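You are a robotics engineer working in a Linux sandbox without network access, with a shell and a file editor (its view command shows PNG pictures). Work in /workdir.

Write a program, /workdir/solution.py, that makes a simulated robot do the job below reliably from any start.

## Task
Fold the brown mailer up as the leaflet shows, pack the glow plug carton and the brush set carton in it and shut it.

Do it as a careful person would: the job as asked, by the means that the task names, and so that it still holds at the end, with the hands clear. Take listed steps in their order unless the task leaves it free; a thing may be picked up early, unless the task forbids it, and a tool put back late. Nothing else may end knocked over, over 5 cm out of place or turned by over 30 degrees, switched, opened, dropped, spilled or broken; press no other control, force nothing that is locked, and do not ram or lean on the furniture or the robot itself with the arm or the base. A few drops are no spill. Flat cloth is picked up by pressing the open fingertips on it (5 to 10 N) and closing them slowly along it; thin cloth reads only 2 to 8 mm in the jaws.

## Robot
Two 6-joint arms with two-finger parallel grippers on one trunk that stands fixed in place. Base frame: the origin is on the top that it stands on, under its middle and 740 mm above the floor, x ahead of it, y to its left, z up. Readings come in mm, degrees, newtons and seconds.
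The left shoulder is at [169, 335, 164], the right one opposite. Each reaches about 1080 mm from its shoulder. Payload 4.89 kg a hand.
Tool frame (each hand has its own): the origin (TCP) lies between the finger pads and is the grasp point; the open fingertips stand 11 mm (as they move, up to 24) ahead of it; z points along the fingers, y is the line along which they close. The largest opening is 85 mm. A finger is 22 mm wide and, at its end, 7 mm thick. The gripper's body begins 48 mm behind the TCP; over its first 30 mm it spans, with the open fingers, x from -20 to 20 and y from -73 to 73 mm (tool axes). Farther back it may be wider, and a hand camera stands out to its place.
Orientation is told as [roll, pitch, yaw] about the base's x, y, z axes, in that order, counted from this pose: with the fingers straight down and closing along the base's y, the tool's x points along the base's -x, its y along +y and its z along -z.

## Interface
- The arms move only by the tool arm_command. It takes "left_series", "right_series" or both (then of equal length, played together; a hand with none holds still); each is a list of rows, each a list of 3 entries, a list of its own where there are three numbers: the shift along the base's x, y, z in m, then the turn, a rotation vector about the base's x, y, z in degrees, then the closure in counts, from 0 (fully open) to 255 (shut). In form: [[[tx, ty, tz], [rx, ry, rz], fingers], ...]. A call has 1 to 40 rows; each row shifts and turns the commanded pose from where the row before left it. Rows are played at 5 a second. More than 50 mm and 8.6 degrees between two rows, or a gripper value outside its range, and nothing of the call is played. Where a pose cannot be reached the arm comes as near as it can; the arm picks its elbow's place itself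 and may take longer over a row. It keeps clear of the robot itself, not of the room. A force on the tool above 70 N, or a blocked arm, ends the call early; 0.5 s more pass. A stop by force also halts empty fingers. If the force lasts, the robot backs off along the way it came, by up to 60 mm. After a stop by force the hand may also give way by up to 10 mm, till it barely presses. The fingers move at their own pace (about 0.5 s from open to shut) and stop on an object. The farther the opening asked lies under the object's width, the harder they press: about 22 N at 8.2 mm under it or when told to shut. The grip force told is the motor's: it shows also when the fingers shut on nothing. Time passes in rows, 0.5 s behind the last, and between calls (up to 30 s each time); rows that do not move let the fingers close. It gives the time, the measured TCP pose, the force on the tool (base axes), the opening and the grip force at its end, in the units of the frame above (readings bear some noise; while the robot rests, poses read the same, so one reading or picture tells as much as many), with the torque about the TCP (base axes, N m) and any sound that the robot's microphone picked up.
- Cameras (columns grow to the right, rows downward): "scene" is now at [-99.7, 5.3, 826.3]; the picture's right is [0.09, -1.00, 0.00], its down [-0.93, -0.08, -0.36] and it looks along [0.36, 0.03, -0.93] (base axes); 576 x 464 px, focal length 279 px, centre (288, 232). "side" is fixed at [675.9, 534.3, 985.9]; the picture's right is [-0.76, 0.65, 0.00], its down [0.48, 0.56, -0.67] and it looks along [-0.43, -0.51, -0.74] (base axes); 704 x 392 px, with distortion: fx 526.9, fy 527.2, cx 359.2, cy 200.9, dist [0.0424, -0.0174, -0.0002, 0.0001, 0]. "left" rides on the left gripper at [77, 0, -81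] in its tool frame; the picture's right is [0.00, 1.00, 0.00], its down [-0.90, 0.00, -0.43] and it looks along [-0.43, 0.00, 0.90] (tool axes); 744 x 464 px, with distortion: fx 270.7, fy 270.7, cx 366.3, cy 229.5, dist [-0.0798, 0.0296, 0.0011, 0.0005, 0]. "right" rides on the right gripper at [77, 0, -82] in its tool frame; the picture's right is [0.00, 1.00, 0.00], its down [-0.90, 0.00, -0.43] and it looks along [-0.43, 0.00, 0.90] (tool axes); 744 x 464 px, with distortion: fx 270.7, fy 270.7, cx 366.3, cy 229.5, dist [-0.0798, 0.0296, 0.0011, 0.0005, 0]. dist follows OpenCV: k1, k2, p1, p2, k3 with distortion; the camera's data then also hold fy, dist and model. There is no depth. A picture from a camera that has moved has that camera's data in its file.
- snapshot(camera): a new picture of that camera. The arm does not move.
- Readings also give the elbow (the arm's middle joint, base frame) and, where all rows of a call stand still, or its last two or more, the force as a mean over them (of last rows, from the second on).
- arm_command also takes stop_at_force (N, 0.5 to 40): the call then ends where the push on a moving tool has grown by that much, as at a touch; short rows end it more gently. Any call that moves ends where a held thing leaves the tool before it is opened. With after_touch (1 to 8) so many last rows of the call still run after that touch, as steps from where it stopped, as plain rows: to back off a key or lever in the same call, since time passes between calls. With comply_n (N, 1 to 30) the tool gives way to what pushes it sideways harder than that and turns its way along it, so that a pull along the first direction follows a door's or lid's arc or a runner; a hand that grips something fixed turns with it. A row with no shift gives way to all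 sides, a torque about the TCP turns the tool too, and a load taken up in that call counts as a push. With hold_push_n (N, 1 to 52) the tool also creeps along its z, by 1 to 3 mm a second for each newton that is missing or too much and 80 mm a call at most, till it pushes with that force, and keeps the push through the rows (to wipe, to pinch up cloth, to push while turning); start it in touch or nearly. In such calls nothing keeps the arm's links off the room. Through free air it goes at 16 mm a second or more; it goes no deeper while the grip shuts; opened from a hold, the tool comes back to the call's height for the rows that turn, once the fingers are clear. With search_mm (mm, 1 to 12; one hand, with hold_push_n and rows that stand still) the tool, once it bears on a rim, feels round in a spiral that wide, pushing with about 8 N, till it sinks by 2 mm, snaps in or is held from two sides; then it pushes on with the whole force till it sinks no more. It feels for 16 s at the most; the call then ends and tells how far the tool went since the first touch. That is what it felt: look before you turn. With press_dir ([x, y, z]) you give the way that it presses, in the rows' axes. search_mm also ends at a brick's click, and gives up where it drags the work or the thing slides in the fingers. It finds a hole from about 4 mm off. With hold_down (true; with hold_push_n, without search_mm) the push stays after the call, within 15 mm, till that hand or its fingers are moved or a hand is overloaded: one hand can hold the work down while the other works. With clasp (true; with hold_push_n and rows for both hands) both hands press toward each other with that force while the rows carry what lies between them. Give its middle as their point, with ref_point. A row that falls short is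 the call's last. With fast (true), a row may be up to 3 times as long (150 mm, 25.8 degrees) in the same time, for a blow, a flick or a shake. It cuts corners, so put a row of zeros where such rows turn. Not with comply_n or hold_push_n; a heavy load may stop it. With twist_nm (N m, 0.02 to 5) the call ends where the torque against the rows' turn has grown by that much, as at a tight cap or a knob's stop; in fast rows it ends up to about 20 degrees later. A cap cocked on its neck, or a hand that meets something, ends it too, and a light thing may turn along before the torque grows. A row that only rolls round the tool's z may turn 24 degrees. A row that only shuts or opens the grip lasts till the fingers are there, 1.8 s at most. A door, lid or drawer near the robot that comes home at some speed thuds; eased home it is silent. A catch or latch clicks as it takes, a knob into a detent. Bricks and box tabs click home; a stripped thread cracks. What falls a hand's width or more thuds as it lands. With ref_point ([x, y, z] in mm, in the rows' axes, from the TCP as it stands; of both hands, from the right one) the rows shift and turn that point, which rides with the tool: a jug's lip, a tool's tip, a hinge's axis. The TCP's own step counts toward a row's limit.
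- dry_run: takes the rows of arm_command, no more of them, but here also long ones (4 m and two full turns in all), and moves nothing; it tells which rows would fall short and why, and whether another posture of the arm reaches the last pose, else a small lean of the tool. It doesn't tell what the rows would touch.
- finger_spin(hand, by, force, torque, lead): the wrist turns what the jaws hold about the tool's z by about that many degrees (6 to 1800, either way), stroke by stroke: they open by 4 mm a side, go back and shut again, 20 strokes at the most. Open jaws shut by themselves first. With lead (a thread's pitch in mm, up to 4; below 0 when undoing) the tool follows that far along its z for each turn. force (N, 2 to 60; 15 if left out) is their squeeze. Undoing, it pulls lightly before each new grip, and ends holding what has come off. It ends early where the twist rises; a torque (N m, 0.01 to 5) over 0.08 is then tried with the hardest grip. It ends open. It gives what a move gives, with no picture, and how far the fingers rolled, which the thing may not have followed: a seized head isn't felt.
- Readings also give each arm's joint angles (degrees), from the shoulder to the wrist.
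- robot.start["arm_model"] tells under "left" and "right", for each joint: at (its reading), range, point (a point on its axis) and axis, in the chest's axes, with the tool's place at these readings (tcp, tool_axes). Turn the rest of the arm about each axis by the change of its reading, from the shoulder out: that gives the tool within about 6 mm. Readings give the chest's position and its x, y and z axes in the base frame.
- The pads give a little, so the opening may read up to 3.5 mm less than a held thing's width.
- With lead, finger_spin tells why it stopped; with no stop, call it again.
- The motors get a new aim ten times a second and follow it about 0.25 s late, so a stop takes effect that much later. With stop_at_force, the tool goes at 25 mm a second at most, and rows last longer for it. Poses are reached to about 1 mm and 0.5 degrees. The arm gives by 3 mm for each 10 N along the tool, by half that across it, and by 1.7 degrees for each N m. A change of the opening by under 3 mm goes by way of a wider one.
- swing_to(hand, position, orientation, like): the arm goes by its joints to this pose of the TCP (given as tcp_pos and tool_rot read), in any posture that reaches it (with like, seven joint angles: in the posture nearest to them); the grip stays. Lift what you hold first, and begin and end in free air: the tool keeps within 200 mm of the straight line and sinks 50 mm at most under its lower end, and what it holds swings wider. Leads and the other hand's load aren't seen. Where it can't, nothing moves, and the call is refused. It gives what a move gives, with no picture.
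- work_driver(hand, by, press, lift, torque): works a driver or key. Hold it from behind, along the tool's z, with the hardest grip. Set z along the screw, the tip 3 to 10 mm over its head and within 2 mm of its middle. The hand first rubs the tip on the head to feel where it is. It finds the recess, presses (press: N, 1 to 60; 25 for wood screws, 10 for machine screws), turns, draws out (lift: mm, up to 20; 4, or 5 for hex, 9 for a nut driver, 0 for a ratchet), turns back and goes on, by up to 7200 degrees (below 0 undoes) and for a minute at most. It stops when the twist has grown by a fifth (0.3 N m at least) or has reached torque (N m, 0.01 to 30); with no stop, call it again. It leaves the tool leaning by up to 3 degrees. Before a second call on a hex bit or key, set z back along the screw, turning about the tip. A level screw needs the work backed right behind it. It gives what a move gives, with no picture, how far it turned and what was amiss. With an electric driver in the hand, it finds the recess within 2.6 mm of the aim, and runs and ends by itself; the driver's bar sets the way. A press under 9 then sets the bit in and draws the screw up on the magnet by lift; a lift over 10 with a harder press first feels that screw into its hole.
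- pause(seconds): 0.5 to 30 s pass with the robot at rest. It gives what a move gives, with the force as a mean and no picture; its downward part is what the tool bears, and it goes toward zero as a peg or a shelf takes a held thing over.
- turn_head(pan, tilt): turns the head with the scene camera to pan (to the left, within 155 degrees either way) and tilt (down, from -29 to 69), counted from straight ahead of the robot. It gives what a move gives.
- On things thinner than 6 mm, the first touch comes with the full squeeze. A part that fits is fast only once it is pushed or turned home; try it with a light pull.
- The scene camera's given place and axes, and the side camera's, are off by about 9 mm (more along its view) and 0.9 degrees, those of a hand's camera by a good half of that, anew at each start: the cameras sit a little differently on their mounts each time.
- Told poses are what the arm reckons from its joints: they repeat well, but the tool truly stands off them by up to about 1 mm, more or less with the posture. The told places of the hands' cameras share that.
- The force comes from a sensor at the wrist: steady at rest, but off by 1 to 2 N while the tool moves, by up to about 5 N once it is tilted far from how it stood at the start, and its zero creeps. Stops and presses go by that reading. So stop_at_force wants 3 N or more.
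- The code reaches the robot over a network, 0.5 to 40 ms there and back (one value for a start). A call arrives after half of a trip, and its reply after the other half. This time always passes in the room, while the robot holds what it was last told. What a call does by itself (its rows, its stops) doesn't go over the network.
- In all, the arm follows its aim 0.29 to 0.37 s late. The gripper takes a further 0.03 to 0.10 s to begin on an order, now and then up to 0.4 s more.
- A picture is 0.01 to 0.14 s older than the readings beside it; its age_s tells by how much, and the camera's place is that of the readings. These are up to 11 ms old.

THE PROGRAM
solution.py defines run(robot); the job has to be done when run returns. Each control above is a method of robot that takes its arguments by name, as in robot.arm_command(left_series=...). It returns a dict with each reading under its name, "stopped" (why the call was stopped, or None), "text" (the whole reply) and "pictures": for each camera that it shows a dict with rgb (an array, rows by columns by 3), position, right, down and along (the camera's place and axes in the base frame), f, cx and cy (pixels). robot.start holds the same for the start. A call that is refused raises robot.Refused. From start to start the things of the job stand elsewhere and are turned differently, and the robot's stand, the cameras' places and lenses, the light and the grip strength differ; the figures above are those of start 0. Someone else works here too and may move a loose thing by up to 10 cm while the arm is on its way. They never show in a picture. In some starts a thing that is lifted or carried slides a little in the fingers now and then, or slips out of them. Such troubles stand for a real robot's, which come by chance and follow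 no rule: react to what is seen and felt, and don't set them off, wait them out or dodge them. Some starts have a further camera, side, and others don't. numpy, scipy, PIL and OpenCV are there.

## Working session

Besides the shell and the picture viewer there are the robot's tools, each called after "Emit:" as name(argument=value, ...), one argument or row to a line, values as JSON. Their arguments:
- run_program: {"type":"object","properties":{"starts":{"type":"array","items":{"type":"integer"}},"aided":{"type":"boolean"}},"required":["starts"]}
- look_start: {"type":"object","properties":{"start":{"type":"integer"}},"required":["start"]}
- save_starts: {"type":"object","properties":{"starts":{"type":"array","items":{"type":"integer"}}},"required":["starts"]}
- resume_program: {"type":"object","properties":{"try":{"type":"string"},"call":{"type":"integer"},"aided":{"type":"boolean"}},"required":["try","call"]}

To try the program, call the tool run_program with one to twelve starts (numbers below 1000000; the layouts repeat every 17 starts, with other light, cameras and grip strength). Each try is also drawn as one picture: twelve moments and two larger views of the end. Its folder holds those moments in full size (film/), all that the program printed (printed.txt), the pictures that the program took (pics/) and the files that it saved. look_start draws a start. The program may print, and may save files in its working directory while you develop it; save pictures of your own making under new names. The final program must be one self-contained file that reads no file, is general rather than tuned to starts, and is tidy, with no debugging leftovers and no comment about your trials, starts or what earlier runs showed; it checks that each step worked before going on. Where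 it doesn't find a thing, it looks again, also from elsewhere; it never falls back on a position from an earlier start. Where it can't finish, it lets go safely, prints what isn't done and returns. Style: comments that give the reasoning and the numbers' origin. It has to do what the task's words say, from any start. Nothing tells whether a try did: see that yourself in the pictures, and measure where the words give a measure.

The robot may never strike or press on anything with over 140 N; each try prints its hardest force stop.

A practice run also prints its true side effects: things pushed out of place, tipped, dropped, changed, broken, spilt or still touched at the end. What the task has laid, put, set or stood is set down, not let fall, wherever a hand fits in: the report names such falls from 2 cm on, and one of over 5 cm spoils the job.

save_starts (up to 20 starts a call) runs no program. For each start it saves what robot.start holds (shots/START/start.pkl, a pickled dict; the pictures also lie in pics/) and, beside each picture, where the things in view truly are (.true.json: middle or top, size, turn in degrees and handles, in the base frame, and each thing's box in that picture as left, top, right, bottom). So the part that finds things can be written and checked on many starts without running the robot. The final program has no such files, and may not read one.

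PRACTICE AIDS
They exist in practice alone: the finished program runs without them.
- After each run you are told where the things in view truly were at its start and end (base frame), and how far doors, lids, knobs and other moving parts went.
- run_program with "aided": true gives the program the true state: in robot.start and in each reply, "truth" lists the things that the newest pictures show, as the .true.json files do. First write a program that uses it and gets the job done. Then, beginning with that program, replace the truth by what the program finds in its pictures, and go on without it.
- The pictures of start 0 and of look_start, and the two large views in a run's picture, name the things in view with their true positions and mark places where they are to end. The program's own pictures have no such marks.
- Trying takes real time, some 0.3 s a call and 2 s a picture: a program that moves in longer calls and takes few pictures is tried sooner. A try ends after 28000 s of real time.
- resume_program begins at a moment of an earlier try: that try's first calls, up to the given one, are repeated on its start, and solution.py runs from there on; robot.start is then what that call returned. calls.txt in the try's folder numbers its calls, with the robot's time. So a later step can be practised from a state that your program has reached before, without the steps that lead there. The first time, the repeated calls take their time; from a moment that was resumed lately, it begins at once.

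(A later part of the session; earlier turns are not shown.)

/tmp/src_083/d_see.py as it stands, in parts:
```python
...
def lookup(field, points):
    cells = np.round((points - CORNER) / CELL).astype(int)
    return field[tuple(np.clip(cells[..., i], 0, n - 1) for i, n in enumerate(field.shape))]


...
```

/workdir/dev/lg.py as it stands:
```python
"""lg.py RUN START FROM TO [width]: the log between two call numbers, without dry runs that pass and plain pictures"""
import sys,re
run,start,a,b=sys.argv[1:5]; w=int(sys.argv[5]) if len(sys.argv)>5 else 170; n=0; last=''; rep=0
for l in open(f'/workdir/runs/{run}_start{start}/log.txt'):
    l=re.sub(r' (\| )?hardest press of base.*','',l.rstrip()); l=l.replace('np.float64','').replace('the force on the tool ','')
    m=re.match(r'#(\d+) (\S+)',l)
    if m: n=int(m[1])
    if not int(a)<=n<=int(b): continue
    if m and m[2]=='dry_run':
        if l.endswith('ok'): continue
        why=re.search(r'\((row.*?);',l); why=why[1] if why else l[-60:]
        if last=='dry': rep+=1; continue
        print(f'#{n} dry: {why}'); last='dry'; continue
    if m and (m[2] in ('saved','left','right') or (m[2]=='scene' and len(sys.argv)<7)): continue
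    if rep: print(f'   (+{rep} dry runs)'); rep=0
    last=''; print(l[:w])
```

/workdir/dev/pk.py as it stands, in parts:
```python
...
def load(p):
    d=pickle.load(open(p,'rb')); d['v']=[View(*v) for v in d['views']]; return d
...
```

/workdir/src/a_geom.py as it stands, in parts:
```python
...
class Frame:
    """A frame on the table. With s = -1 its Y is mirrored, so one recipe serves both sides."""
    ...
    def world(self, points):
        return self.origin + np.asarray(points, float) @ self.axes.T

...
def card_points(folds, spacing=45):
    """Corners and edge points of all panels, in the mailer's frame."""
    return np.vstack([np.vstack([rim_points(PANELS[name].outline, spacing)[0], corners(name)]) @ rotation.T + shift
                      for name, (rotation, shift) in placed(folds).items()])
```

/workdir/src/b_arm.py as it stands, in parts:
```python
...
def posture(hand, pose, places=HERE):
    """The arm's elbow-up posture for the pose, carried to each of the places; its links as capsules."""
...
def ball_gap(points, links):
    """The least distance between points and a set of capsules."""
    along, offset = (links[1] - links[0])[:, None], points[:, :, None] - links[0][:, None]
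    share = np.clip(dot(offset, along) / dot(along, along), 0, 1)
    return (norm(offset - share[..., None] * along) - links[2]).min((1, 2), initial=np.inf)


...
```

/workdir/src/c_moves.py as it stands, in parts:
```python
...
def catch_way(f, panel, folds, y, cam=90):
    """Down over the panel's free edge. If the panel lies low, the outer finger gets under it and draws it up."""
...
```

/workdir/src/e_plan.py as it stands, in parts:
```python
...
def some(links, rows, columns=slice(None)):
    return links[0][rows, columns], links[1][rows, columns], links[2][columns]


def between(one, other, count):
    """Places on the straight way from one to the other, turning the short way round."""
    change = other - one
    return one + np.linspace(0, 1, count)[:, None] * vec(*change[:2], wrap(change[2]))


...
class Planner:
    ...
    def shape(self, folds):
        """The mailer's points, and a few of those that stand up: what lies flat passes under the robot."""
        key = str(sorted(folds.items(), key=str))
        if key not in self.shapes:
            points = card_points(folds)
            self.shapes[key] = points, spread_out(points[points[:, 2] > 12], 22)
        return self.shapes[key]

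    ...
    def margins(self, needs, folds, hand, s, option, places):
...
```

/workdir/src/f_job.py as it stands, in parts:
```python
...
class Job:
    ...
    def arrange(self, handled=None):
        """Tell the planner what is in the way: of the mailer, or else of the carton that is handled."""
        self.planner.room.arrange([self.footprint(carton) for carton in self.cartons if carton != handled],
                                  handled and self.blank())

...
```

View /workdir/runs/084_start20/film.png

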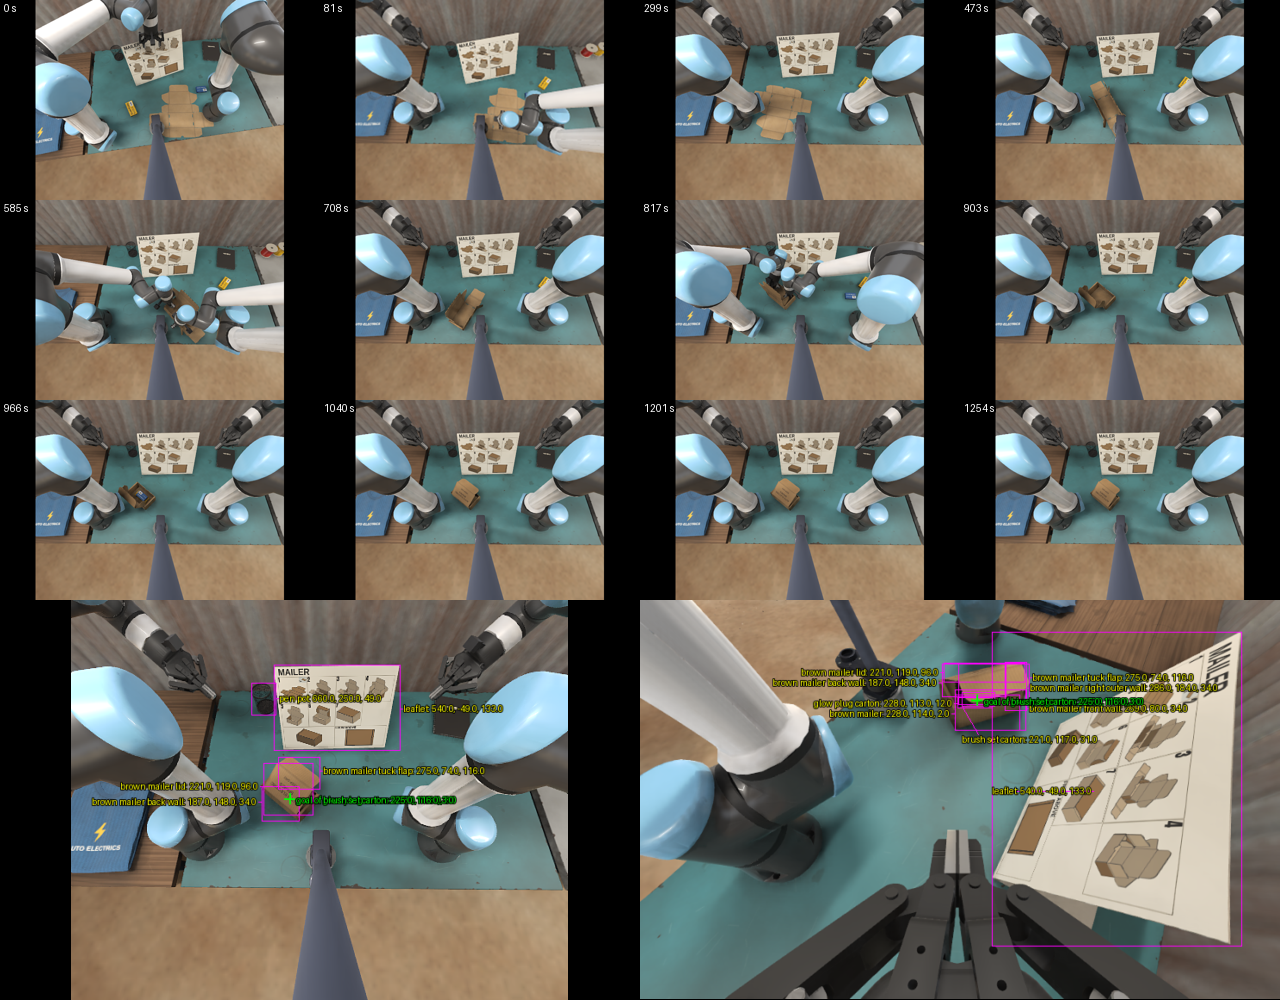

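```bash
cd /workdir && python3 dev/lg.py 084 20 384 409 190 s; echo; python3 dev/lg.py 084 20 470 520 190 s
```

```text
#384 look front=91 back=91 tuck=6 fe+=85/90 be+=84/90 w+=89 o+=90 t+=88/85 i+=90/95 fe-=90 be-=90 w-=87 o-=89 t-=90 i-=90 at[235. 144. 141.] err[-0.8 -0.1] -0.1
#384 next_side done 1566s
open_needs Way(margin=(25.0), hand='left', s=-1, option=(25,)) [234.7 143.5 140.9]
#386 858s r19 tip[  4.9 120.2 164. ] F[ 1.4 -0.1 -0.5] w0.0 oF[-0.4  0.8 -0.7] el124 j7 13
#387 scene w+=88 t+=85 tuck=6 o+=90 i+=95 be+=90 back=91 front=91 w-=87 t-=91 i-=88 at[234.0, 144.0, 2.0] 141 tilt0
#389 861s r5 tip[ 5.  98.5 81.4] F[ 1.4 -0.4 -0.5] w0.0 oF[-0.2  0.9 -1.2] el128 j7 13
#390 862s r5 tip[ 4.6 94.4 66.2] F[1.2 0.3 3.7] w0.0 oF[ 0.1  1.2 -1.3] el129 j7 12
#391 864s r5 tip[ 4.7 93.6 66. ] F[1.  0.3 8.3] w0.0 oF[-0.2  0.9 -0.9] el129 j7 12
#392 866s r5 tip[ 4.7 93.9 65.8] F[ 0.1  0.2 13.6] w0.0 oF[-0.4  0.8 -1. ] el129 j7 12
#393 867s r5 tip[ 4.6 93.4 65.8] F[ 2.6  0.  18. ] w0.0 oF[-0.   1.  -1.1] el129 j7 12
#394 869s r4 tip[ 4.8 93.3 65.6] F[-0.3  1.7 22.9] w0.0 oF[-0.3  1.  -1.2] el129 j7 12
#396 875s l26 tip[ 40.4 -25.6 260.4] F[-0.2 -0.8  0.2] w38.0 oF[ 0.3  1.3 22.9] el120 j7 -101
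#397 878s l9 tip[ 48.5 -25.2 195.6] F[0.3 1.9 0.3] w3.2 oF[ 0.5  1.1 23. ] el129 j7 -101
#398 881s l10 tip[134.1 -25.9 133. ] F[6.1 0.1 8.6] w3.2 oF[ 0.7  1.  22.8] el128 j7 -96
#399 pause {'seconds': 6}
#400 889s l7 tip[ 91.2 -25.5 180.1] F[ 2.6 -3.5  3.5] w3.2 oF[ 0.   0.9 22.8] el121 j7 -97
#401 891s l5 tip[ 49.5 -25.4 236.3] F[ 0.6 -1.3  1. ] w30.0 oF[-0.4  0.8 23.1] el110 j7 -96
#403 897s l25 tip[ -29.8 -230.2  320.1] F[-0.4  1.7 -0.7] w0.0 oF[ 1.1  0.6 22.4] el99 j7 24
#404 898s r3 tip[  5.5 120.3 161.4] F[ 1.  -0.2 -0.5] w0.0 oF[-0.2  1.5 -0.8] el125 j7 14
#406 903s r20 tip[-412.9  243.3  320.6] F[-0.9 -4.3  2. ] w0.0 oF[-0.2  1.2 -0.6] el99 j7 24
#407 scene w-=87 tuck=63 t-=91 o-=90 i-=88 fe-=90 be-=89 lid=-24 front=91 back=85 at[237.0, 142.0, 2.0] 139 tilt0
#409 look front=91 back=85 lid=-24 tuck=62 fe+=86/90 be+=83/90 w+=88 o+=90 t+=88/85 i+=90/95 fe-=90 be-=90 w-=88 o-=88 t-=90 i-=90 at[237. 141. 140.] err[-0.8  0.8] 0.6
#409 open_lid done 1660s
grasp glow plug carton [ 360. -510.  320.] right [410. 320. 335.] (180, 0) 25.0

#470 look front=91 back=85 lid=-24 tuck=63 fe+=84/90 be+=84/89 w+=89 o+=89 t+=88/85 i+=90/94 fe-=90 be-=89 w-=87 o-=89 t-=90 i-=90 at[234. 107. 140.] err[-0.7  0.4] 0.1
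shut_needs Way(margin=(25.0), hand='left', s=-1, option=()) [234.2 107.3 140.1]
#472 993s r19 tip[  4.1 121.3 163.3] F[ 1.  -0.2 -0.6] w0.0 oF[-0.4  1.1 -0.2] el129 j7 12
#473 scene w+=88 t+=85 tuck=63 o+=90 i+=94 be+=89 lid=-24 back=85 front=91 w-=87 t-=91 i-=88 at[234.0, 108.0, 2.0] 140 tilt0
#475 996s r5 tip[ 3.  99.4 81. ] F[ 1.4  0.2 -0.7] w0.0 oF[-0.5  1.2 -0.3] el133 j7 12
#476 998s r5 tip[ 3.7 95.3 66.2] F[0.9 1.1 3.3] w0.0 oF[-0.2  1.3 -0.4] el134 j7 12
#477 999s r5 tip[ 3.7 94.5 66. ] F[0.9 1.3 9.5] w0.0 oF[-0.4  1.1 -0.4] el134 j7 12
#478 1001s r5 tip[ 3.7 95.1 65.8] F[ 0.4  0.7 14.3] w0.0 oF[-0.1  1.2 -0.8] el134 j7 12
#479 1002s r5 tip[ 3.8 94.4 65.7] F[ 2.4  0.9 18.8] w0.0 oF[ 0.   1.3 -0.5] el134 j7 12
#480 1004s r4 tip[ 3.5 94.4 65.5] F[ 0.3  0.9 21. ] w0.0 oF[-0.2  1.2 -0.6] el134 j7 12
#482 1010s l28 tip[ 96.3   1.5 241.8] F[-0.7 -0.4  1.1] w50.4 oF[-0.2  1.  21.2] el141 j7 -92
#483 1016s l27 tip[-30.8   1.1  89.2] F[-5.3 -0.7  6.8] w47.2 oF[ 0.2  1.2 20.8] el124 j7 -90
#484 1019s l9 tip[-52.4   0.9  58.4] F[-4.6 -0.5  3.8] w43.6 oF[ 0.6  1.4 20.8] el124 j7 -90
#485 pause {'seconds': 6}
#486 1028s l6 tip[-50.9   1.4 103.8] F[-2.5 -2.1  2.7] w40.4 oF[ 0.9  1.  21. ] el120 j7 -90
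#488 1034s l29 tip[  -1.3 -258.9  319.4] F[-0.3  1.4 -0.1] w0.0 oF[ 1.2  1.2 20.8] el99 j7 24
#489 1035s r3 tip[  3.5 120.9 160.9] F[ 0.9  0.5 -0.9] w0.0 oF[-0.2  0.9 -0.4] el130 j7 13
#491 1040s r20 tip[-393.   208.8  320.3] F[-0.1 -3.8  2.2] w0.0 oF[-0.4  1.  -0.1] el99 j7 24
#492 scene w-=88 t-=91 tuck=63 o-=90 be-=89 i-=88 fe-=90 lid=52 front=91 back=85 at[234.0, 109.0, 2.0] 140 tilt0
#494 look front=90 back=85 lid=52 tuck=64 fe+=80/90 be+=83/89 w+=89 o+=91 t+=88/85 i+=90/94 fe-=91 be-=88 w-=87 o-=89 t-=90 i-=90 at[234. 108. 141.] err[-0.8  1. ] 0.9
shut_needs Way(margin=(25.0), hand='left', s=-1, option=()) [234.  107.7 140.9]
#496 1047s r19 tip[  2.4 120.7 164.1] F[ 1.7  0.4 -0.3] w0.0 oF[-0.1  0.6 -0.3] el129 j7 11
#497 scene w+=89 t+=85 tuck=63 lid=52 o+=90 i+=94 be+=89 back=85 front=91 w-=88 t-=91 i-=88 at[234.0, 109.0, 2.0] 140 tilt0
#499 1050s r5 tip[ 2.3 99.8 81.4] F[ 1.5 -0.3  0. ] w0.0 oF[-0.3  1.3 -0.6] el134 j7 10
#500 1051s r5 tip[ 2.3 95.4 66.2] F[0.9 0.3 3.5] w0.0 oF[ 0.   0.9 -0.3] el134 j7 10
#501 1053s r5 tip[ 2.4 94.6 65.9] F[0.6 0.9 9.2] w0.0 oF[-0.2  0.6 -0.1] el134 j7 10
#502 1055s r5 tip[ 2.3 94.5 65.8] F[ 2.   1.2 13.5] w0.0 oF[-0.3  0.9 -0.3] el135 j7 10
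#503 1056s r5 tip[ 2.4 94.4 65.7] F[-0.6  0.9 18.7] w0.0 oF[-0.2  0.7 -0.2] el135 j7 10
#504 1058s r4 tip[ 2.4 94.8 65.6] F[ 1.4  0.1 20.5] w0.0 oF[-0.1  1.1 -0.1] el135 j7 10
#506 1064s l27 tip[-38.5   1.4 179.8] F[ 0.1 -1.   1.4] w42.0 oF[ 1.3  0.7 20.8] el116 j7 -90
#507 1066s l11 tip[-28.4   0.6  87.8] F[-4.2 -1.4  6.6] w40.4 oF[ 2.   0.6 20.9] el124 j7 -90
#508 1068s l9 tip[-33.2   1.3  82.6] F[-1.1 -0.7  2. ] w39.2 oF[1.1 0.5 2.5] el124 j7 -90 stopped in row 4 (left hand): the held thing left the tool
#509 1069s r1 tip[ 2.6 94.8 65.8] F[ 1.   0.2 23.3] w0.0 oF[-1.5 -0.9  1.9] el135 j7 10
#510 1071s l8 tip[-48.1   0.2  64.4] F[10.5  0.7 22.1] w43.2 oF[ 1.2  0.2 22.9] el123 j7 -90
#511 pause {'seconds': 6}
#512 1080s l6 tip[-49.8  -0.4 102.3] F[ 0.6 -0.8  1.5] w38.8 oF[-0.3  0.5 22.9] el120 j7 -90
#514 1086s l29 tip[  -3.9 -256.6  319.6] F[-0.2  0.6 -0.4] w0.0 oF[ 0.2  0.6 22.9] el99 j7 24
#515 1088s r3 tip[  2.1 122.7 161.2] F[ 1.4 -0.1 -0.5] w0.0 oF[0.2 0.8 0.1] el130 j7 11
#517 1092s r20 tip[-394.3  208.6  321.2] F[-0.2 -4.   2.6] w0.0 oF[ 0.1  1.  -0.1] el99 j7 24
#518 scene w-=88 t-=91 o-=90 tuck=52 i-=88 fe-=90 be-=90 lid=54 front=91 back=91 at[232.0, 110.0, 2.0] 140 tilt0
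#520 look front=90 back=91 lid=55 tuck=52 fe+=84/90 be+=85/89 w+=89 o+=90 t+=88/85 i+=90/94 fe-=92 be-=85/90 w-=86 o-=90 t-=90 i-=90 at[232. 109. 141.] err[-0.9  0.5] 0.6
shut_needs Way(margin=(25.0), hand='left', s=-1, option=()) [232.3 109.  140.6]
```

```bash
cd /workdir && python3 dev/lg.py 084 20 41 138 170 s; ls runs/084_start20/ runs/084_start20/pics | head -150 | tr '\n' ' '
```

```text
#41 look  at[  36. -179.   -7.] err[ 1.2 -0.7] -0.1
#41 next_parking done 101s
tuck_edge_needs Way(margin=(8.39647453239536), hand='left', s=-1, option=(-42, 0)) [  36.1 -178.8   -7.1]
#43 76s r25 tip[  4.6  42.3 102. ] F[-0.8  0.4 -0.2] w0.0 oF[-1.  -0.8 -1.1] el144 j7 -8
#44 scene  at[35.0, -178.0, 2.0] -7 tilt0
#46 79s r5 tip[19.3 41.9 18.2] F[-0.5  0.3 -0.2] w0.0 oF[-1.  -0.9 -1.4] el153 j7 -11
#47 81s r5 tip[21.8 41.9  2.9] F[-1.  -1.3  5.7] w0.0 oF[-1.1 -0.9 -1.3] el154 j7 -12
#48 83s r6 tip[21.8 41.9  2.5] F[-4.8 -3.8 16.2] w0.0 oF[-1.2 -1.  -1.6] el154 j7 -12
#49 85s r6 tip[21.8 41.9  2.4] F[-5.7 -3.9 25. ] w0.0 oF[-1.  -1.1 -1.6] el154 j7 -12
#50 86s r6 tip[22.  42.1  2.2] F[-6.5 -3.  34. ] w0.0 oF[-1.3 -1.2 -1.4] el154 j7 -12
#51 88s r4 tip[22.  42.   2.2] F[-3.9 -0.7 35.6] w0.0 oF[-1.2 -1.1 -1.3] el155 j7 -12
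#53 96s l36 tip[304.   39.5 102.6] F[-0.6  0.6  0.7] w0.0 oF[-3.3 -1.  35.6] el89 j7 -134
#54 97s l5 tip[304.3  39.5  14.9] F[-0.3  0.4  0.3] w0.0 oF[-3.5 -1.4 35.8] el94 j7 -134
#55 98s l2 tip[304.1  39.7   5.1] F[-0.5  0.1  0.4] w0.0 oF[-3.9 -1.3 35.4] el94 j7 -134
#56 100s l5 tip[304.   39.5   2.1] F[-0.4  0.7  0.4] w0.0 oF[-3.6 -1.2 35.9] el95 j7 -134
#57 102s l5 tip[294.7  39.7   2.3] F[0.  0.5 0.3] w0.0 oF[-3.9 -1.4 36.1] el96 j7 -134
#58 103s l4 tip[293.6  39.6   2.9] F[4.4 1.3 0.2] w0.0 oF[-3.4 -1.4 35.7] el96 j7 -133
#59 104s l4 tip[293.3  39.6   3.7] F[ 9.7  1.5 -0.1] w0.0 oF[-3.7 -1.1 35.7] el96 j7 -133
#60 108s l13 tip[254.   39.8  53.7] F[ 8.7  4.  15.5] w0.0 oF[-4.6 -1.2 35.5] el90 j7 -136
#61 pause {'seconds': 2}
#62 112s l5 tip[291.1  39.7  98.4] F[-0.4  0.7 -0.3] w0.0 oF[-4.5 -0.8 35. ] el86 j7 -136
#64 120s l37 tip[303.2 524.4 321. ] F[-1.3 -1.4 -0.9] w0.0 oF[-4.6 -0.6 35.8] el99 j7 24
#65 121s r3 tip[  5.4  41.9 100.5] F[-1.4  0.4 -1.3] w0.0 oF[-1.2 -1.2 -0.8] el144 j7 -8
#67 127s r25 tip[377.6 -82.1 320.5] F[2.6 3.6 2.4] w0.0 oF[-1.4 -0.9 -0.9] el99 j7 24
#68 scene tuck=36 at[34.0, -179.0, 2.0] -7 tilt0
#70 look tuck=36 at[  36. -180.   -7.] err[ 1.9 -0.4] -0.1
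slide Way(margin=(13.680339813232422), hand='left', s=1, option=(40,)) [[36.0, -180.0, -7.0], [36.0, 126.0, -10.0], [108.0, 180.0, -10.0]]
#72 155s l25 tip[282.7  37.6  78.8] F[-0.5  0.   0.7] w46.8 oF[3.  3.5 2.5] el76 j7 -53
#73 scene tuck=36 at[34.0, -179.0, 2.0] -7 tilt0
#75 160s l9 tip[237.9  38.2  26.2] F[ 0.6  1.2 11.5] w7.6 oF[2.9 3.8 2.4] el85 j7 -51
#76 164s l20 tip[264.7 391.5  28.4] F[-3.4 -3.3 11. ] w5.2 oF[3.  3.2 2.7] el120 j7 -84
#77 165s l1 tip[265.  391.4  28.3] F[-3.4  0.2 11.3] w5.6 oF[3.  3.5 2.4] el120 j7 -83
#78 168s l5 tip[298.7 389.8  88.1] F[-0.6  0.8  0.8] w30.0 oF[2.7 3.3 2.7] el112 j7 -85
#80 173s l25 tip[306.2 524.  319.2] F[-1.5 -1.1 -1. ] w0.0 oF[3.2 3.8 2.7] el99 j7 24
#81 scene tuck=36 at[94.0, 174.0, 2.0] -8 tilt0
#83 look tuck=38 at[ 94. 173.  -8.] err[ 0.5 -1.2] -0.0
slide Way(margin=(23.115528106689453), hand='left', s=1, option=(40,)) [[94.0, 173.0, -8.0], [90.0, 180.0, 0.0], [126.0, 180.0, 10.0], [144.0, 198.0, 20.0], [162.0, 198.0
#85 200s l25 tip[279.9  38.7  78.9] F[-0.9  0.4  1.3] w45.2 oF[2.5 3.9 2.7] el113 j7 -83
#86 scene tuck=36 at[94.0, 174.0, 2.0] -8 tilt0
#88 204s l9 tip[235.6  38.8  26. ] F[-0.6  2.2 12.8] w6.4 oF[3.  4.  2.5] el122 j7 -82
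#89 206s l11 tip[240.7 212.   28.4] F[-4.1 -0.9  7.3] w3.6 oF[2.8 3.8 2.6] el132 j7 -80
#90 207s l1 tip[241.1 212.2  28.1] F[-4.4 -0.2  9.7] w3.6 oF[2.6 3.5 2.3] el132 j7 -80
#91 210s l5 tip[267.4 232.9  88.2] F[-1.  -0.   0.1] w30.0 oF[3.2 4.  2.4] el124 j7 -80
#93 215s l20 tip[285.8 171.5 319.8] F[-1.4 -0.8 -0.7] w0.0 oF[2.8 3.7 2.1] el99 j7 24
#94 scene tuck=36 at[169.0, 193.0, 2.0] 30 tilt0
#96 look tuck=34 at[169. 192.  30.] err[-0.5 -1.3] 0.4
front_edge_needs Way(margin=(18.443183582349818), hand='right', s=-1, option=(58, 0)) [169.2 191.6  30.4]
#98 220s l15 tip[ 43.3 -57.7 101.9] F[-0.2  1.1  0.7] w0.0 oF[4.2 0.8 2.3] el140 j7 144
#99 scene tuck=36 at[169.0, 193.0, 2.0] 30 tilt0
#101 223s l5 tip[ 32.1 -58.3  17.6] F[-0.4  0.8  0.9] w0.0 oF[4.2 0.6 2.4] el149 j7 146
#102 225s l5 tip[ 30.  -58.8   3.3] F[-1.7  2.7  9.7] w0.0 oF[3.8 0.6 2.3] el150 j7 146
#103 226s l5 tip[ 30.  -58.7   3.1] F[ 0.1  3.  16.2] w0.0 oF[4.  1.1 2.4] el150 j7 146
#104 228s l6 tip[ 30.1 -58.7   3. ] F[ 1.1  4.1 28.6] w0.0 oF[4.2 1.  2.1] el150 j7 146
#105 230s l5 tip[ 30.  -58.8   2.9] F[ 4.9  3.2 33.3] w0.0 oF[4.2 0.8 2.4] el150 j7 147
#106 231s l4 tip[ 29.9 -58.7   2.9] F[ 2.9  0.8 36. ] w0.0 oF[3.9 1.  2.5] el150 j7 146
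#108 240s r39 tip[-139.3  -61.   100.6] F[0.1 0.9 0.2] w0.0 oF[ 3.   0.7 36.3] el118 j7 -138
#109 242s r5 tip[-139.2  -61.3   12.1] F[-0.   0.4 -0.3] w0.0 oF[ 2.6  0.5 36.1] el123 j7 -138
#110 242s r2 tip[-139.   -61.5    3.5] F[-0.1 -0.   0. ] w0.0 oF[ 2.9  0.4 36.3] el124 j7 -138
#111 244s r5 tip[-139.   -61.1    0.2] F[ 0.1  0.3 -0.5] w0.0 oF[ 3.   0.4 36.5] el124 j7 -138
#112 246s r5 tip[-129.9  -60.7    0.1] F[-3.8  1.7 -0.2] w0.0 oF[ 2.7  0.6 36.2] el123 j7 -139
#113 247s r4 tip[-129.9  -60.7    0.1] F[-9.8  2.   1.1] w0.0 oF[ 3.1  0.4 36. ] el123 j7 -139
#114 249s r4 tip[-129.8  -60.7    0.2] F[-14.5   0.7   2.4] w0.0 oF[ 3.3  0.7 36.1] el123 j7 -140
#115 252s r13 tip[-80.3 -60.6  60.7] F[-7.7 -1.6 13.8] w0.0 oF[ 3.4  0.3 35.8] el123 j7 -138
#116 pause {'seconds': 2}
#117 256s r5 tip[-123.4  -60.8  101.1] F[-0.3  0.7 -0.9] w0.0 oF[ 3.7  0.5 36. ] el121 j7 -136
#119 264s r39 tip[ -49.2 -547.2  321.2] F[4.2 0.9 2.5] w0.0 oF[ 3.5  0.9 36.7] el99 j7 23
#120 266s l3 tip[ 42.9 -56.5 101. ] F[-0.1  0.6 -0.2] w0.0 oF[4.3 1.  2.4] el141 j7 144
#122 270s l15 tip[257.1 -19.3 320. ] F[-1.5 -0.  -1.1] w0.0 oF[4.6 0.9 2.6] el99 j7 24
#123 scene tuck=36 at[168.0, 193.0, 2.0] 30 tilt0
#125 look front=40/0 tuck=35 at[168. 192.  30.] err[ 0. -1.] 0.3
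slide Way(margin=(19.825516700798914), hand='left', s=1, option=(26,)) [[168.0, 192.0, 30.0], [144.0, 252.0, 50.0], [144.0, 252.0, 90.0], [126.0, 252.0, 100.0], [126.0, 2
#127 283s l23 tip[-112.8   24.2   81.5] F[0.1 1.6 1. ] w46.0 oF[4.5 1.6 2.4] el140 j7 29
#128 scene front=40 at[168.0, 193.0, 2.0] 30 tilt0
#130 286s l9 tip[-66.3  23.7  30. ] F[-2.8  9.4 25.1] w4.8 oF[4.5 1.4 2.4] el149 j7 21
#131 293s l28 tip[  49.2 -128.7   32.4] F[0.4 1.5 0.8] w3.2 oF[3.9 1.3 2.4] el122 j7 106
#132 294s l1 tip[  49.2 -128.8   32.2] F[-0.8  1.5  2.7] w3.2 oF[4.1 1.2 2.5] el122 j7 106
#133 296s l5 tip[  74.5 -149.5   93.4] F[ 0.1  1.4 -0.4] w30.0 oF[4.4 1.2 2.7] el114 j7 105
#135 299s l12 tip[257.6 -20.3 319.8] F[-1.8 -0.2 -0.6] w0.0 oF[3.8 1.  2.4] el99 j7 24
#136 scene front=40 at[201.0, 145.0, 2.0] 169 tilt0
#138 look front=41 tuck=34 at[201. 144. 169.] err[-0.7  1.3] 0.5
front_needs Way(margin=(25.0), hand='left', s=-1, option=(0, 90)) [201.4 143.6 169.5]
runs/084_start20/: calls.txt film film.png log.txt look019.pkl look041.pkl look070.pkl look083.pkl look096.pkl look125.pkl look138.pkl look164.pkl look177.pkl look210.pkl look233.pkl look295.pkl look308.pkl look319.pkl look332.pkl look384.pkl look409.pkl look431.pkl look457.pkl look470.pkl look494.pkl look520.pkl look546.pkl look574.pkl look600.pkl pics printed.txt solution.py state_125.pkl state_138.pkl state_164.pkl state_177.pkl state_19.pkl state_210.pkl state_233.pkl state_295.pkl state_308.pkl state_319.pkl state_332.pkl state_384.pkl state_409.pkl state_41.pkl state_431.pkl state_457.pkl state_470.pkl state_494.pkl state_520.pkl state_546.pkl state_574.pkl state_600.pkl state_70.pkl state_83.pkl state_96.pkl  runs/084_start20/pics: 000_left.json 000_left.png 000_right.json 000_right.png 000_scene.json 000_scene.png 000_side.json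 000_side.png 002_scene.json 002_scene.png 008_scene.json 008_scene.png 009_left.json 009_left.png 010_right.json 010_right.png 015_left.json 015_left.png 022_right.json 022_right.png 032_right.json 032_right.png 049_scene.json 049_scene.png 050_left.json 050_left.png 051_right.json 051_right.png 055_scene.json 055_scene.png 056_left.json 056_left.png 086_scene.json 086_scene.png 087_left.json 087_left.png 088_right.json 088_right.png 092_scene.json 092_scene.png 093_right.json 093_right.png 102_scene.json 102_scene.png 103_left.json 103_left.png 104_right.json 104_right.png 108_scene.json 108_scene.png 109_right.json 109_right.png 117_scene.json 117_scene.png 118_left.json 118_left.png 119_right.json 119_right.png 122_scene.json 122_scene.png 123_right.json 123_right.png 149_scene.json 149_scene.png 150_left.json 150_left.png 151_right.json 151_right.png 154_scene.json 154_scene.png 155_right.json 155_right.png 163_scene.json 163_scene.png 164_left.json 164_left.png 165_right.json 165_right.png 168_scene.json 168_scene.png 169_left.json 169_left.png 182_scene.json 182_scene.png 190_scene.json 190_scene.png 191_left.json 191_left.png 192_right.json 192_right.png 
```

```bash
cd /workdir && cat dev/m.py; ls runs/084_start20/film; python3 dev/m.py 130,40,450,340 1.3 4 runs/084_start20/pics/{049,086,102,117,122,149,154,163}_scene.png
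```

```text
"""montage of pictures: m.py out crop(x0,y0,x1,y1) scale cols files..."""
import sys,numpy as np
from PIL import Image,ImageDraw
crop=tuple(map(int,sys.argv[1].split(','))); sc=float(sys.argv[2]); cols=int(sys.argv[3]); ims=[]
for f in sys.argv[4:]:
    im=Image.open(f).convert('RGB').crop(crop); im=im.resize((int(im.width*sc),int(im.height*sc)),Image.LANCZOS); ImageDraw.Draw(im).text((3,3),f.split('/')[-1],fill=(255,255,0)); ims.append(np.array(im))
while len(ims)%cols: ims.append(ims[0]*0)
Image.fromarray(np.vstack([np.hstack(ims[i:i+cols]) for i in range(0,len(ims),cols)])).save('/workdir/pics/t.png')
00_0s.png
01_81s.png
02_299s.png
03_473s.png
04_585s.png
05_708s.png
06_817s.png
07_903s.png
08_966s.png
09_1040s.png
10_1201s.png
11_1254s.png
```

View /workdir/pics/t.png

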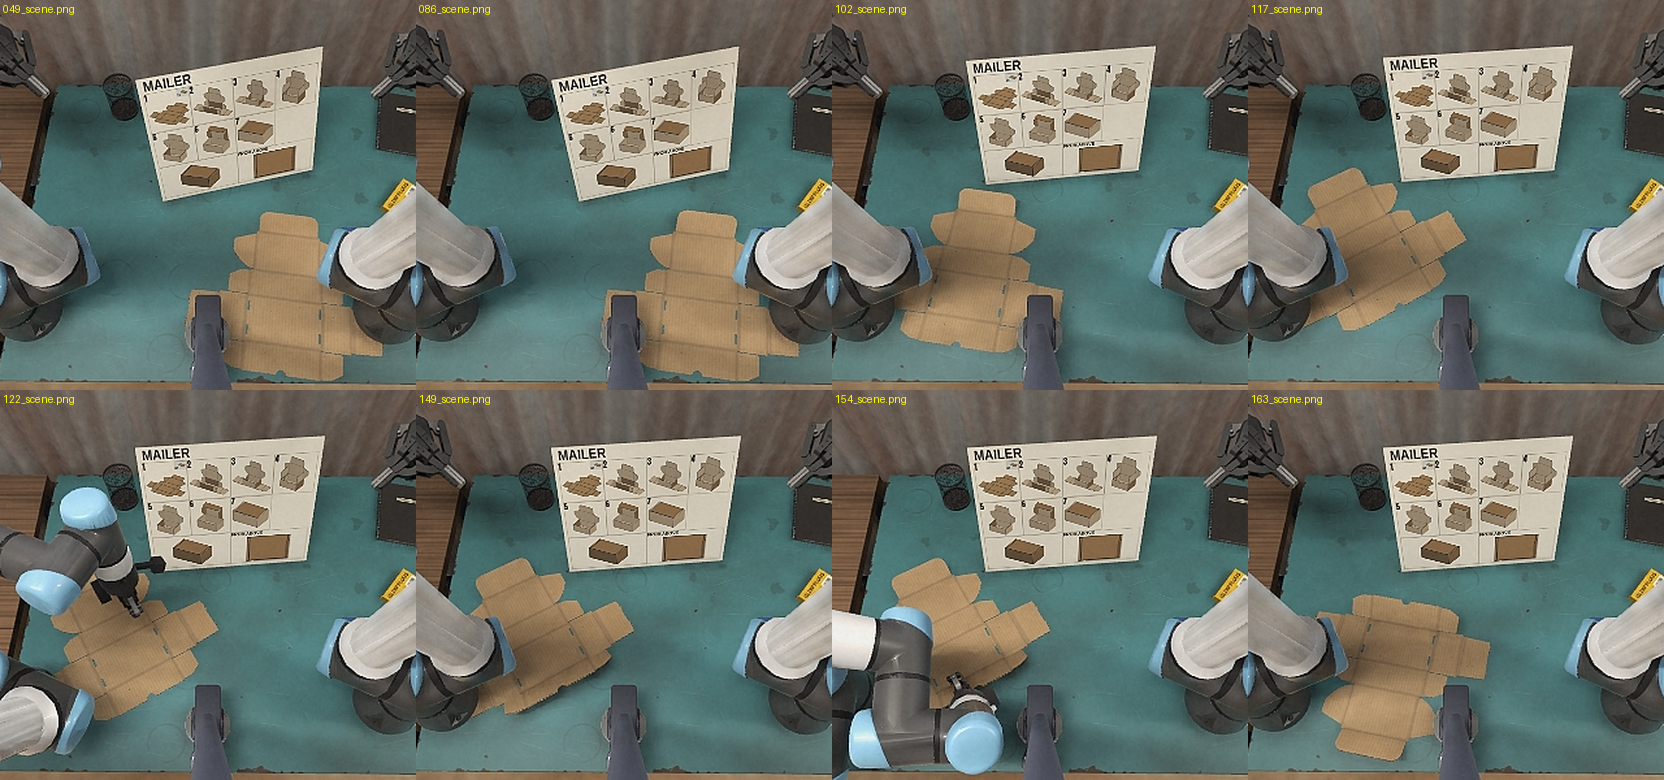

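```bash
cd /workdir && cat > /tmp/a1.py <<'E'
import sys; sys.path.insert(0,'/workdir/dev')
from dbg import *
import dbg,pickle,gzip
import __main__
d=pickle.load(gzip.open('runs/084_start20/state_70.pkl','rb'))
pl=d['planner']; room=pl.room; room.arranged=None
room.arrange([])
folds=d['folds']; f=d['frame']
ys,xs=np.nonzero(room.height>0)
P=PLAN[room.height>0]
lf=P[(abs(P[:,1]+50)<330)&(P[:,0]>300)&(P[:,0]<900)]
print('front edge by y'); 
for y in range(-300,220,40):
    q=lf[abs(lf[:,1]-y)<3]
    if len(q): print(y,q[:,0].min(),q[:,0].max())
places=[vec(36,-180,-7),vec(36,126,-10),vec(108,180,-10)]
for a,b in zip(places,places[1:]):
    pp=between(a,b,12)
    print(np.c_[pp,pl.margins(tuck_handle_needs,folds,'left',1,(40,),pp)])
import json
t=json.load(open('runs/084_start20/pics/000_scene.json')); print(t.keys())
E
python3 /tmp/a1.py; ls shots | head -30; grep -h -A12 '"leaflet"' shots/3/pics/*scene.true.json | head -30
```

```text
front edge by y
-300 500.0 670.0
-260 450.0 675.0
-220 435.0 675.0
-180 425.0 680.0
-140 415.0 680.0
-100 405.0 685.0
-60 395.0 690.0
-20 385.0 690.0
20 375.0 695.0
60 365.0 695.0
100 355.0 700.0
140 395.0 700.0
180 460.0 705.0
[[  36.  -180.    -7.    25. ]
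 [  36.  -152.2   -7.3   25. ]
 [  36.  -124.4   -7.5   25. ]
 [  36.   -96.5   -7.8   25. ]
 [  36.   -68.7   -8.1   25. ]
 [  36.   -40.9   -8.4   25. ]
 [  36.   -13.1   -8.6   25. ]
 [  36.    14.7   -8.9   25. ]
 [  36.    42.5   -9.2   25. ]
 [  36.    70.4   -9.5   24.7]
 [  36.    98.2   -9.7   18.1]
 [  36.   126.   -10.    20.5]]
[[ 36.  126.  -10.   20.5]
 [ 42.5 130.9 -10.   15.2]
 [ 49.1 135.8 -10.   15.2]
 [ 55.6 140.7 -10.   15.2]
 [ 62.2 145.6 -10.   16.6]
 [ 68.7 150.5 -10.   16.6]
 [ 75.3 155.5 -10.   18.1]
 [ 81.8 160.4 -10.   18.7]
 [ 88.4 165.3 -10.   18.7]
 [ 94.9 170.2 -10.   20.5]
 [101.5 175.1 -10.   20.5]
 [108.  180.  -10.   11.2]]
dict_keys(['position', 'right', 'down', 'along', 'f', 'cx', 'cy', 'age_s'])
0
1
10
11
12
13
14
15
16
2
3
4
5
6
7
8
9
{"time_s": 0.0, "things": [{"name": "brown mailer", "centre": [35.0, -178.0, 2.0], "size": [181.0, 108.0, 3.0], "yaw": -97.0, "tilt": 0, "foot_top_z": [0.0, 3.0], "box": [304, 240, 360, 275]}, {"name": "glow plug carton", "centre": [168.0, 168.0, 9.0], "size": [110.0, 52.0, 18.0], "yaw": 19.0, "tilt": 0, "foot_top_z": [0.0, 18.0], "box": [214, 224, 242, 257]}, {"name": "brown mailer inside", "top": [39.0, -179.0, 3.0], "size": [137.0, 81.0], "yaw": -97.0}, {"name": "brush set carton", "centre": [247.0, -380.0, 10.0], "size": [78.0, 48.0, 19.0], "yaw": -92.0, "tilt": 0, "foot_top_z": [0.0, 19.0], "box": [358, 183, 383, 200]}, {"name": "leaflet", "centre": [495.0, -60.0, 133.0], "size": [420.0, 193.0, 265.0], "yaw": -76.0, "tilt": 0, "foot_top_z": [0.0, 265.0], "box": [196, 64, 332, 193]}, {"name": "pen pot", "centre": [660.0, 250.0, 49.0], "size": [80.0, 80.0, 98.0], "yaw": -90.0, "tilt": 0, "foot_top_z": [0.0, 98.0], "box": [174, 108, 204, 142]}]}
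```

```bash
cd /workdir && ls dev; for d in runs/07[5-9]_* runs/084_*; do [ -f $d/log.txt ] && echo $d $(grep -E "^#[0-9]+ scene" $d/log.txt | grep -oE " back=[0-9]+" | sed 's/ back=//' | tr '\n' ' '); done; python3 dev/lg.py 084 21 192 206 230; python3 dev/lg.py 084 22 277 290 230;  python3 dev/lg.py 084 22 19 41 230
```

```text
__pycache__
build.py
chain.py
clr.py
colours.py
dbg.py
dry.py
fake.py
feas.py
full.py
geo.py
last.sh
lg.py
lib.py
lib_old.py
m.py
maps.py
off.py
pk.py
plan.py
plan_view.py
search.py
tail.sh
track.py
vis.py
runs/075_start0 85 85 88 88 87 90 90 90 90 90 91 91 86 87 87 87 87 87 87 87
runs/076_start0 86 91 91 91 86 84 84 84 84 84 84
runs/077_start0 86 86 91 91 91 91 91 91 91 91 91 90 90 90 90 90 90 90 90
runs/078_start0 86 86 86 86 87 88 88 88 88 88 88 88 88 88 88
runs/079_start1 158 91 91 84 83 83 83 84 91 90 90 90 90 90 90 90 90 91 91 85 85 84 84 84 84 91 91 90
runs/079_start12
runs/079_start2 160 93 93 86 84 84 84 85 91 91 91 91 91 91 85 85 85 91 90
runs/079_start3 52 52 160 95 91 91 85 85 87 87 86 91 90 90 90 90 91 91 86 86 86 86 84 84 84 86 87 87 91 91 91 91 91 91 90 91 91
runs/084_start20 159 92 90 90 87 87 89 88 88 91 90 90 90 90 90 90 90 90 90 91 85 85 85 85 85 85 85 85 85 85 91 91 91 91 91 91 91
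runs/084_start21 160 93 90 90 87 87 90 90 90 90 90 90 90 90 90 90 91 91 87 87 86 86 86 86 91
runs/084_start22 159 92 92 89 89 91 90 90 91 90 90 90 90 90 90 91 91 88 88 88 88 88 88 91
runs/084_start29 160 93 93 90 90 89 89 85 83 83 84 84 83 83 83 83 83 83 83 83 91 90 90
#192 look front=79 back=94/160 tuck=8 fe+=-35 be+=-30/-71 fe-=-34 be-=-35 at[197. -59.  72.] err[-0.2  0.3] -0.4
#192 next_wall done 642s
slide Way(margin=(12.869662584607525), hand='left', s=-1, option=(58,)) [[197.0, -59.0, 72.0], [252.0, 0.0, 50.0]]
#194 386s l37 tip[-70.4 -56.4  88.2] F[-0.3 -0.5  1.2] w38.1 oF[ 0.5 -2.2 -2.5] el95 j7 -134
#197 391s l9 tip[-58.  -57.   24.1] F[0.  0.5 0.2] w2.9 oF[ 0.5 -2.7 -2.9] el100 j7 -135
#198 393s l6 tip[ -1.5 -65.2  25.1] F[0.2 2.3 0.5] w3.3 oF[ 0.4 -2.7 -2.8] el110 j7 -160 the left forearm leant on something, up to 8 N
#199 394s l1 tip[ -1.7 -65.2  24.2] F[-0.2  2.2  0.3] w3.3 oF[ 0.4 -2.3 -2.5] el110 j7 -160 the left forearm leant on something, up to 5 N
#200 396s l5 tip[-14.  -60.2  92.9] F[ 0.2  0.1 -0.1] w29.9 oF[ 0.4 -2.3 -2.8] el105 j7 -159 the left forearm leant on something, up to 5 N
#202 404s l40 tip[408.4 -84.  319.4] F[-0.6 -0.2  0.4] w0.0 oF[ 0.6 -2.3 -2.6] el99 j7 24
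#205 look front=78 back=90 tuck=10 fe+=-33 be+=-36 fe-=-32 be-=-35 at[249.   1.  51.] err[-1.4  0.1] 0.4
side_needs Way(margin=(25.0), hand='right', s=-1, option=()) [249.    1.   51.4]
#277 look front=82/90 back=90 fe+=-28/-36 be+=-31 fe-=88 be-=90 w-=86 o-=89 t-=90 i-=90 at[233.  19.  59.] err[2.  1.2] 0.2
slide Way(margin=(25.0), hand='left', s=1, option=(26,)) [[233.0, 19.0, 59.0], [234.0, -108.0, -30.0]]
#279 526s l19 tip[-64.7  27.   89.9] F[ 0.2 -0.2  0.5] w38.0 oF[0.1 0.5 0.5] el119 j7 32
#282 531s l9 tip[-55.7  25.8  24.9] F[-0.1 -0.5  0.7] w2.8 oF[-0.3  0.7  0. ] el125 j7 31 the left forearm leant on something, up to 6 N
#283 534s l15 tip[-81.9  -7.8  26.2] F[-1.1  0.1  1.3] w2.8 oF[-0.2  0.6  0.1] el126 j7 -60 the left forearm leant on something, up to 12 N
#284 535s l1 tip[-82.   -7.9  26. ] F[-1.8 -0.1  3.7] w2.8 oF[-0.4  0.3  0.2] el126 j7 -60
#285 537s l5 tip[-82.    2.8  95.1] F[-1.  -0.   0.1] w30.0 oF[-0.3  0.7  0.1] el123 j7 -59
#287 544s l29 tip[332.1   3.3 320. ] F[-0.7 -0.9  0.7] w0.0 oF[-0.6  0.4  0.1] el99 j7 24
#290 look front=83/90 back=92 tuck=7 fe+=-34 be+=-32 fe-=86/89 be-=86/90 w-=85 o-=90 t-=87 i-=90 at[ 233. -105.  -31.] err[-1.3  0.9] -0.6
side_needs Way(margin=(24.24469038081682), hand='left', s=1, option=()) [ 233.3 -104.5  -30.6]
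#19 36s r22 tip[-394.2  158.4  319.8] F[0.7 0.1 0.1] w0.0 oF[-0.2  0.8  0.4] el99 j7 24
#19 look  at[176.  56. 143.] err[-0.4 -1.7] -0.6
grasp glow plug carton [  98.7 -280.3  -50.1] left [ 272.2 -723.1  380. ] (180, -30) 11.407253621984694
#21 41s r12 tip[-535.1  573.3  356.1] F[-0.1 -0.3 -0.3] w0.0 oF[-0.5  0.6  0.1] el101 j7 -1
#23 46s l20 tip[-131.7  316.3   63.7] F[-0.7  1.8  1.6] w76.0 oF[-0.7 -0.2  0.1] el104 j7 28
hover [  98.7 -280.3  -50.1] [  98.1 -288.8  -49.9]
#26 47s l1 tip[-135.9  323.8   48.1] F[-0.4  1.8  1.6] w76.0 oF[-0.5 -0.5 -0.1] el103 j7 28
#27 48s l6 tip[-136.1  324.    32.6] F[-0.9  1.8  1.4] w76.0 oF[-0.6 -0.6 -0.3] el103 j7 28 left hand out of reach, approached as far as the arm can: row 4 (row 4: the arm would meet the robot's body; short by 4.0 mm and 0.0 degre
#28 49s l1 tip[-140.8  325.2   24.4] F[-1.1  1.5  2. ] w0.0 oF[-0.7 -0.6  0.2] el103 j7 28
#29 51s l2 tip[-136.  324.   78.] F[-0.8  2.   1. ] w76.0 oF[-0.9 -0.9  0.2] el102 j7 28
#31 57s r10 tip[-287.6  806.8  356.8] F[-0.2 -0.3 -0.1] w0.0 oF[-0.9  2.3  1.2] el101 j7 -1
#33 61s l15 tip[-213.2  340.9   56.2] F[-0.6  1.   1. ] w0.0 oF[-0.4 -0.5 -0.2] el98 j7 -68
nudge glow plug carton [  98.1 -288.8  -49.9] left [-52.8  62.7   0. ]
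#35 64s l13 tip[-145.2  323.7   55.9] F[-0.5  1.   0.7] w0.0 oF[-0.2 -0.4  0.1] el110 j7 -67
#37 72s l34 tip[ -37.5 -335.2  318.5] F[-0.9  1.1  0.7] w0.0 oF[-0.2 -0.4  0.3] el99 j7 24
#39 76s r17 tip[-393.4  158.5  319.6] F[ 1.1  0.5 -0.2] w0.0 oF[-0.8  0.6  0.5] el99 j7 24
```

```bash
cd /workdir && cat > /tmp/a2.py <<'E'
import sys; sys.path.insert(0,'/workdir/dev')
from dbg import *
import dbg,pickle,gzip
for run,st,hand,s,y,a,b in (('084_start22',277,'left',1,26,(233,19,59),(234,-108,-30)),('084_start21',192,'left',-1,58,(197,-59,72),(252,0,50))):
    d=pickle.load(gzip.open(f'runs/{run}/state_{st}.pkl','rb'))
    pl=d['planner']; room=pl.room; room.arranged=None; room.arrange([])
    folds=d['folds']
    for p in between(vec(*a),vec(*b),6):
        f=Frame(*p,s); pose=catch_way(f,'front',folds,y)[-1]
        links=posture(hand,pose).links
        pts=Frame(*p).world(card_points(folds,8))
        g=[ball_gap(pts[None],some(links,slice(None),slice(i,i+1)))[0] for i in range(2,8)]
        print(p.round(),pl.margins(front_handle_needs,folds,hand,s,(y,),p[None]),np.round(g), links[1][0,4].round(), 'room',[int(min(lookup(room.free,np.linspace(links[0][0,i],links[1][0,i],20)))-links[2][i]) for i in range(3,8)], 'mast', gap(some(links,slice(None),slice(2,None)),MAST).round())
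    print(pl.shape(folds)[1][pl.shape(folds)[1][:,2]>150].round())
E
python3 /tmp/a2.py; grep -h -o '"name": "leaflet"[^}]*' shots/4/pics/*.true.json shots/5/pics/*.true.json | cut -c1-140 | sort -u
```

```text
[233.  19.  59.] [25.] [220. 382.  25.  24.  85.  41.] [226. 100. 295.] room [275, 376, 346, 340, 293] mast [43.]
[233.  -6.  41.] [25.] [242. 401.  28.  27. 104.  41.] [214.  97. 292.] room [272, 376, 331, 329, 283] mast [45.]
[233. -32.  23.] [25.] [257. 425.  51.  50. 115.  41.] [207. 100. 288.] room [271, 376, 328, 323, 278] mast [59.]
[234. -57.   6.] [25.] [290. 455.  86.  84. 115.  41.] [207. 105. 283.] room [271, 376, 326, 321, 278] mast [56.]
[234. -83. -12.] [25.] [345. 488. 127. 126. 115.  41.] [214. 110. 279.] room [275, 376, 327, 325, 287] mast [63.]
[ 234. -108.  -30.] [25.] [382. 518. 168. 167. 115.  41.] [227. 111. 276.] room [285, 385, 336, 333, 298] mast [81.]
[[ 52. -74. 217.]
 [ 56.  80. 164.]
 [ 51.  40. 229.]
 [ 55. -19. 172.]
 [ 54. -81. 164.]
 [ 56. 121. 150.]]
[197. -59.  72.] [13.9] [277. 327.  34.  29.  53.  41.] [286. -35. 299.] room [191, 299, 268, 261, 248] mast [140.]
[208. -47.  68.] [21.7] [268. 329.  31.  28.  57.  41.] [286. -23. 298.] room [192, 302, 268, 261, 253] mast [144.]
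[219. -35.  63.] [25.] [259. 332.  30.  27.  61.  41.] [286. -11. 297.] room [194, 302, 266, 262, 256] mast [149.]
[230. -24.  59.] [25.] [247. 335.  28.  25.  67.  41.] [285.   2. 295.] room [195, 306, 266, 261, 258] mast [154.]
[241. -12.  54.] [24.8] [240. 339.  26.  24.  73.  41.] [285.  15. 294.] room [199, 307, 268, 261, 265] mast [157.]
[252.   0.  50.] [22.2] [237. 344.  23.  22.  80.  41.] [284.  30. 292.] room [201, 308, 266, 261, 268] mast [155.]
[[ 32.  60. 228.]
 [ 32. -60. 228.]
 [ 44. -19. 171.]
 [ 44.  80. 171.]
 [ 44. -80. 171.]
 [ 32.   0. 228.]]
```

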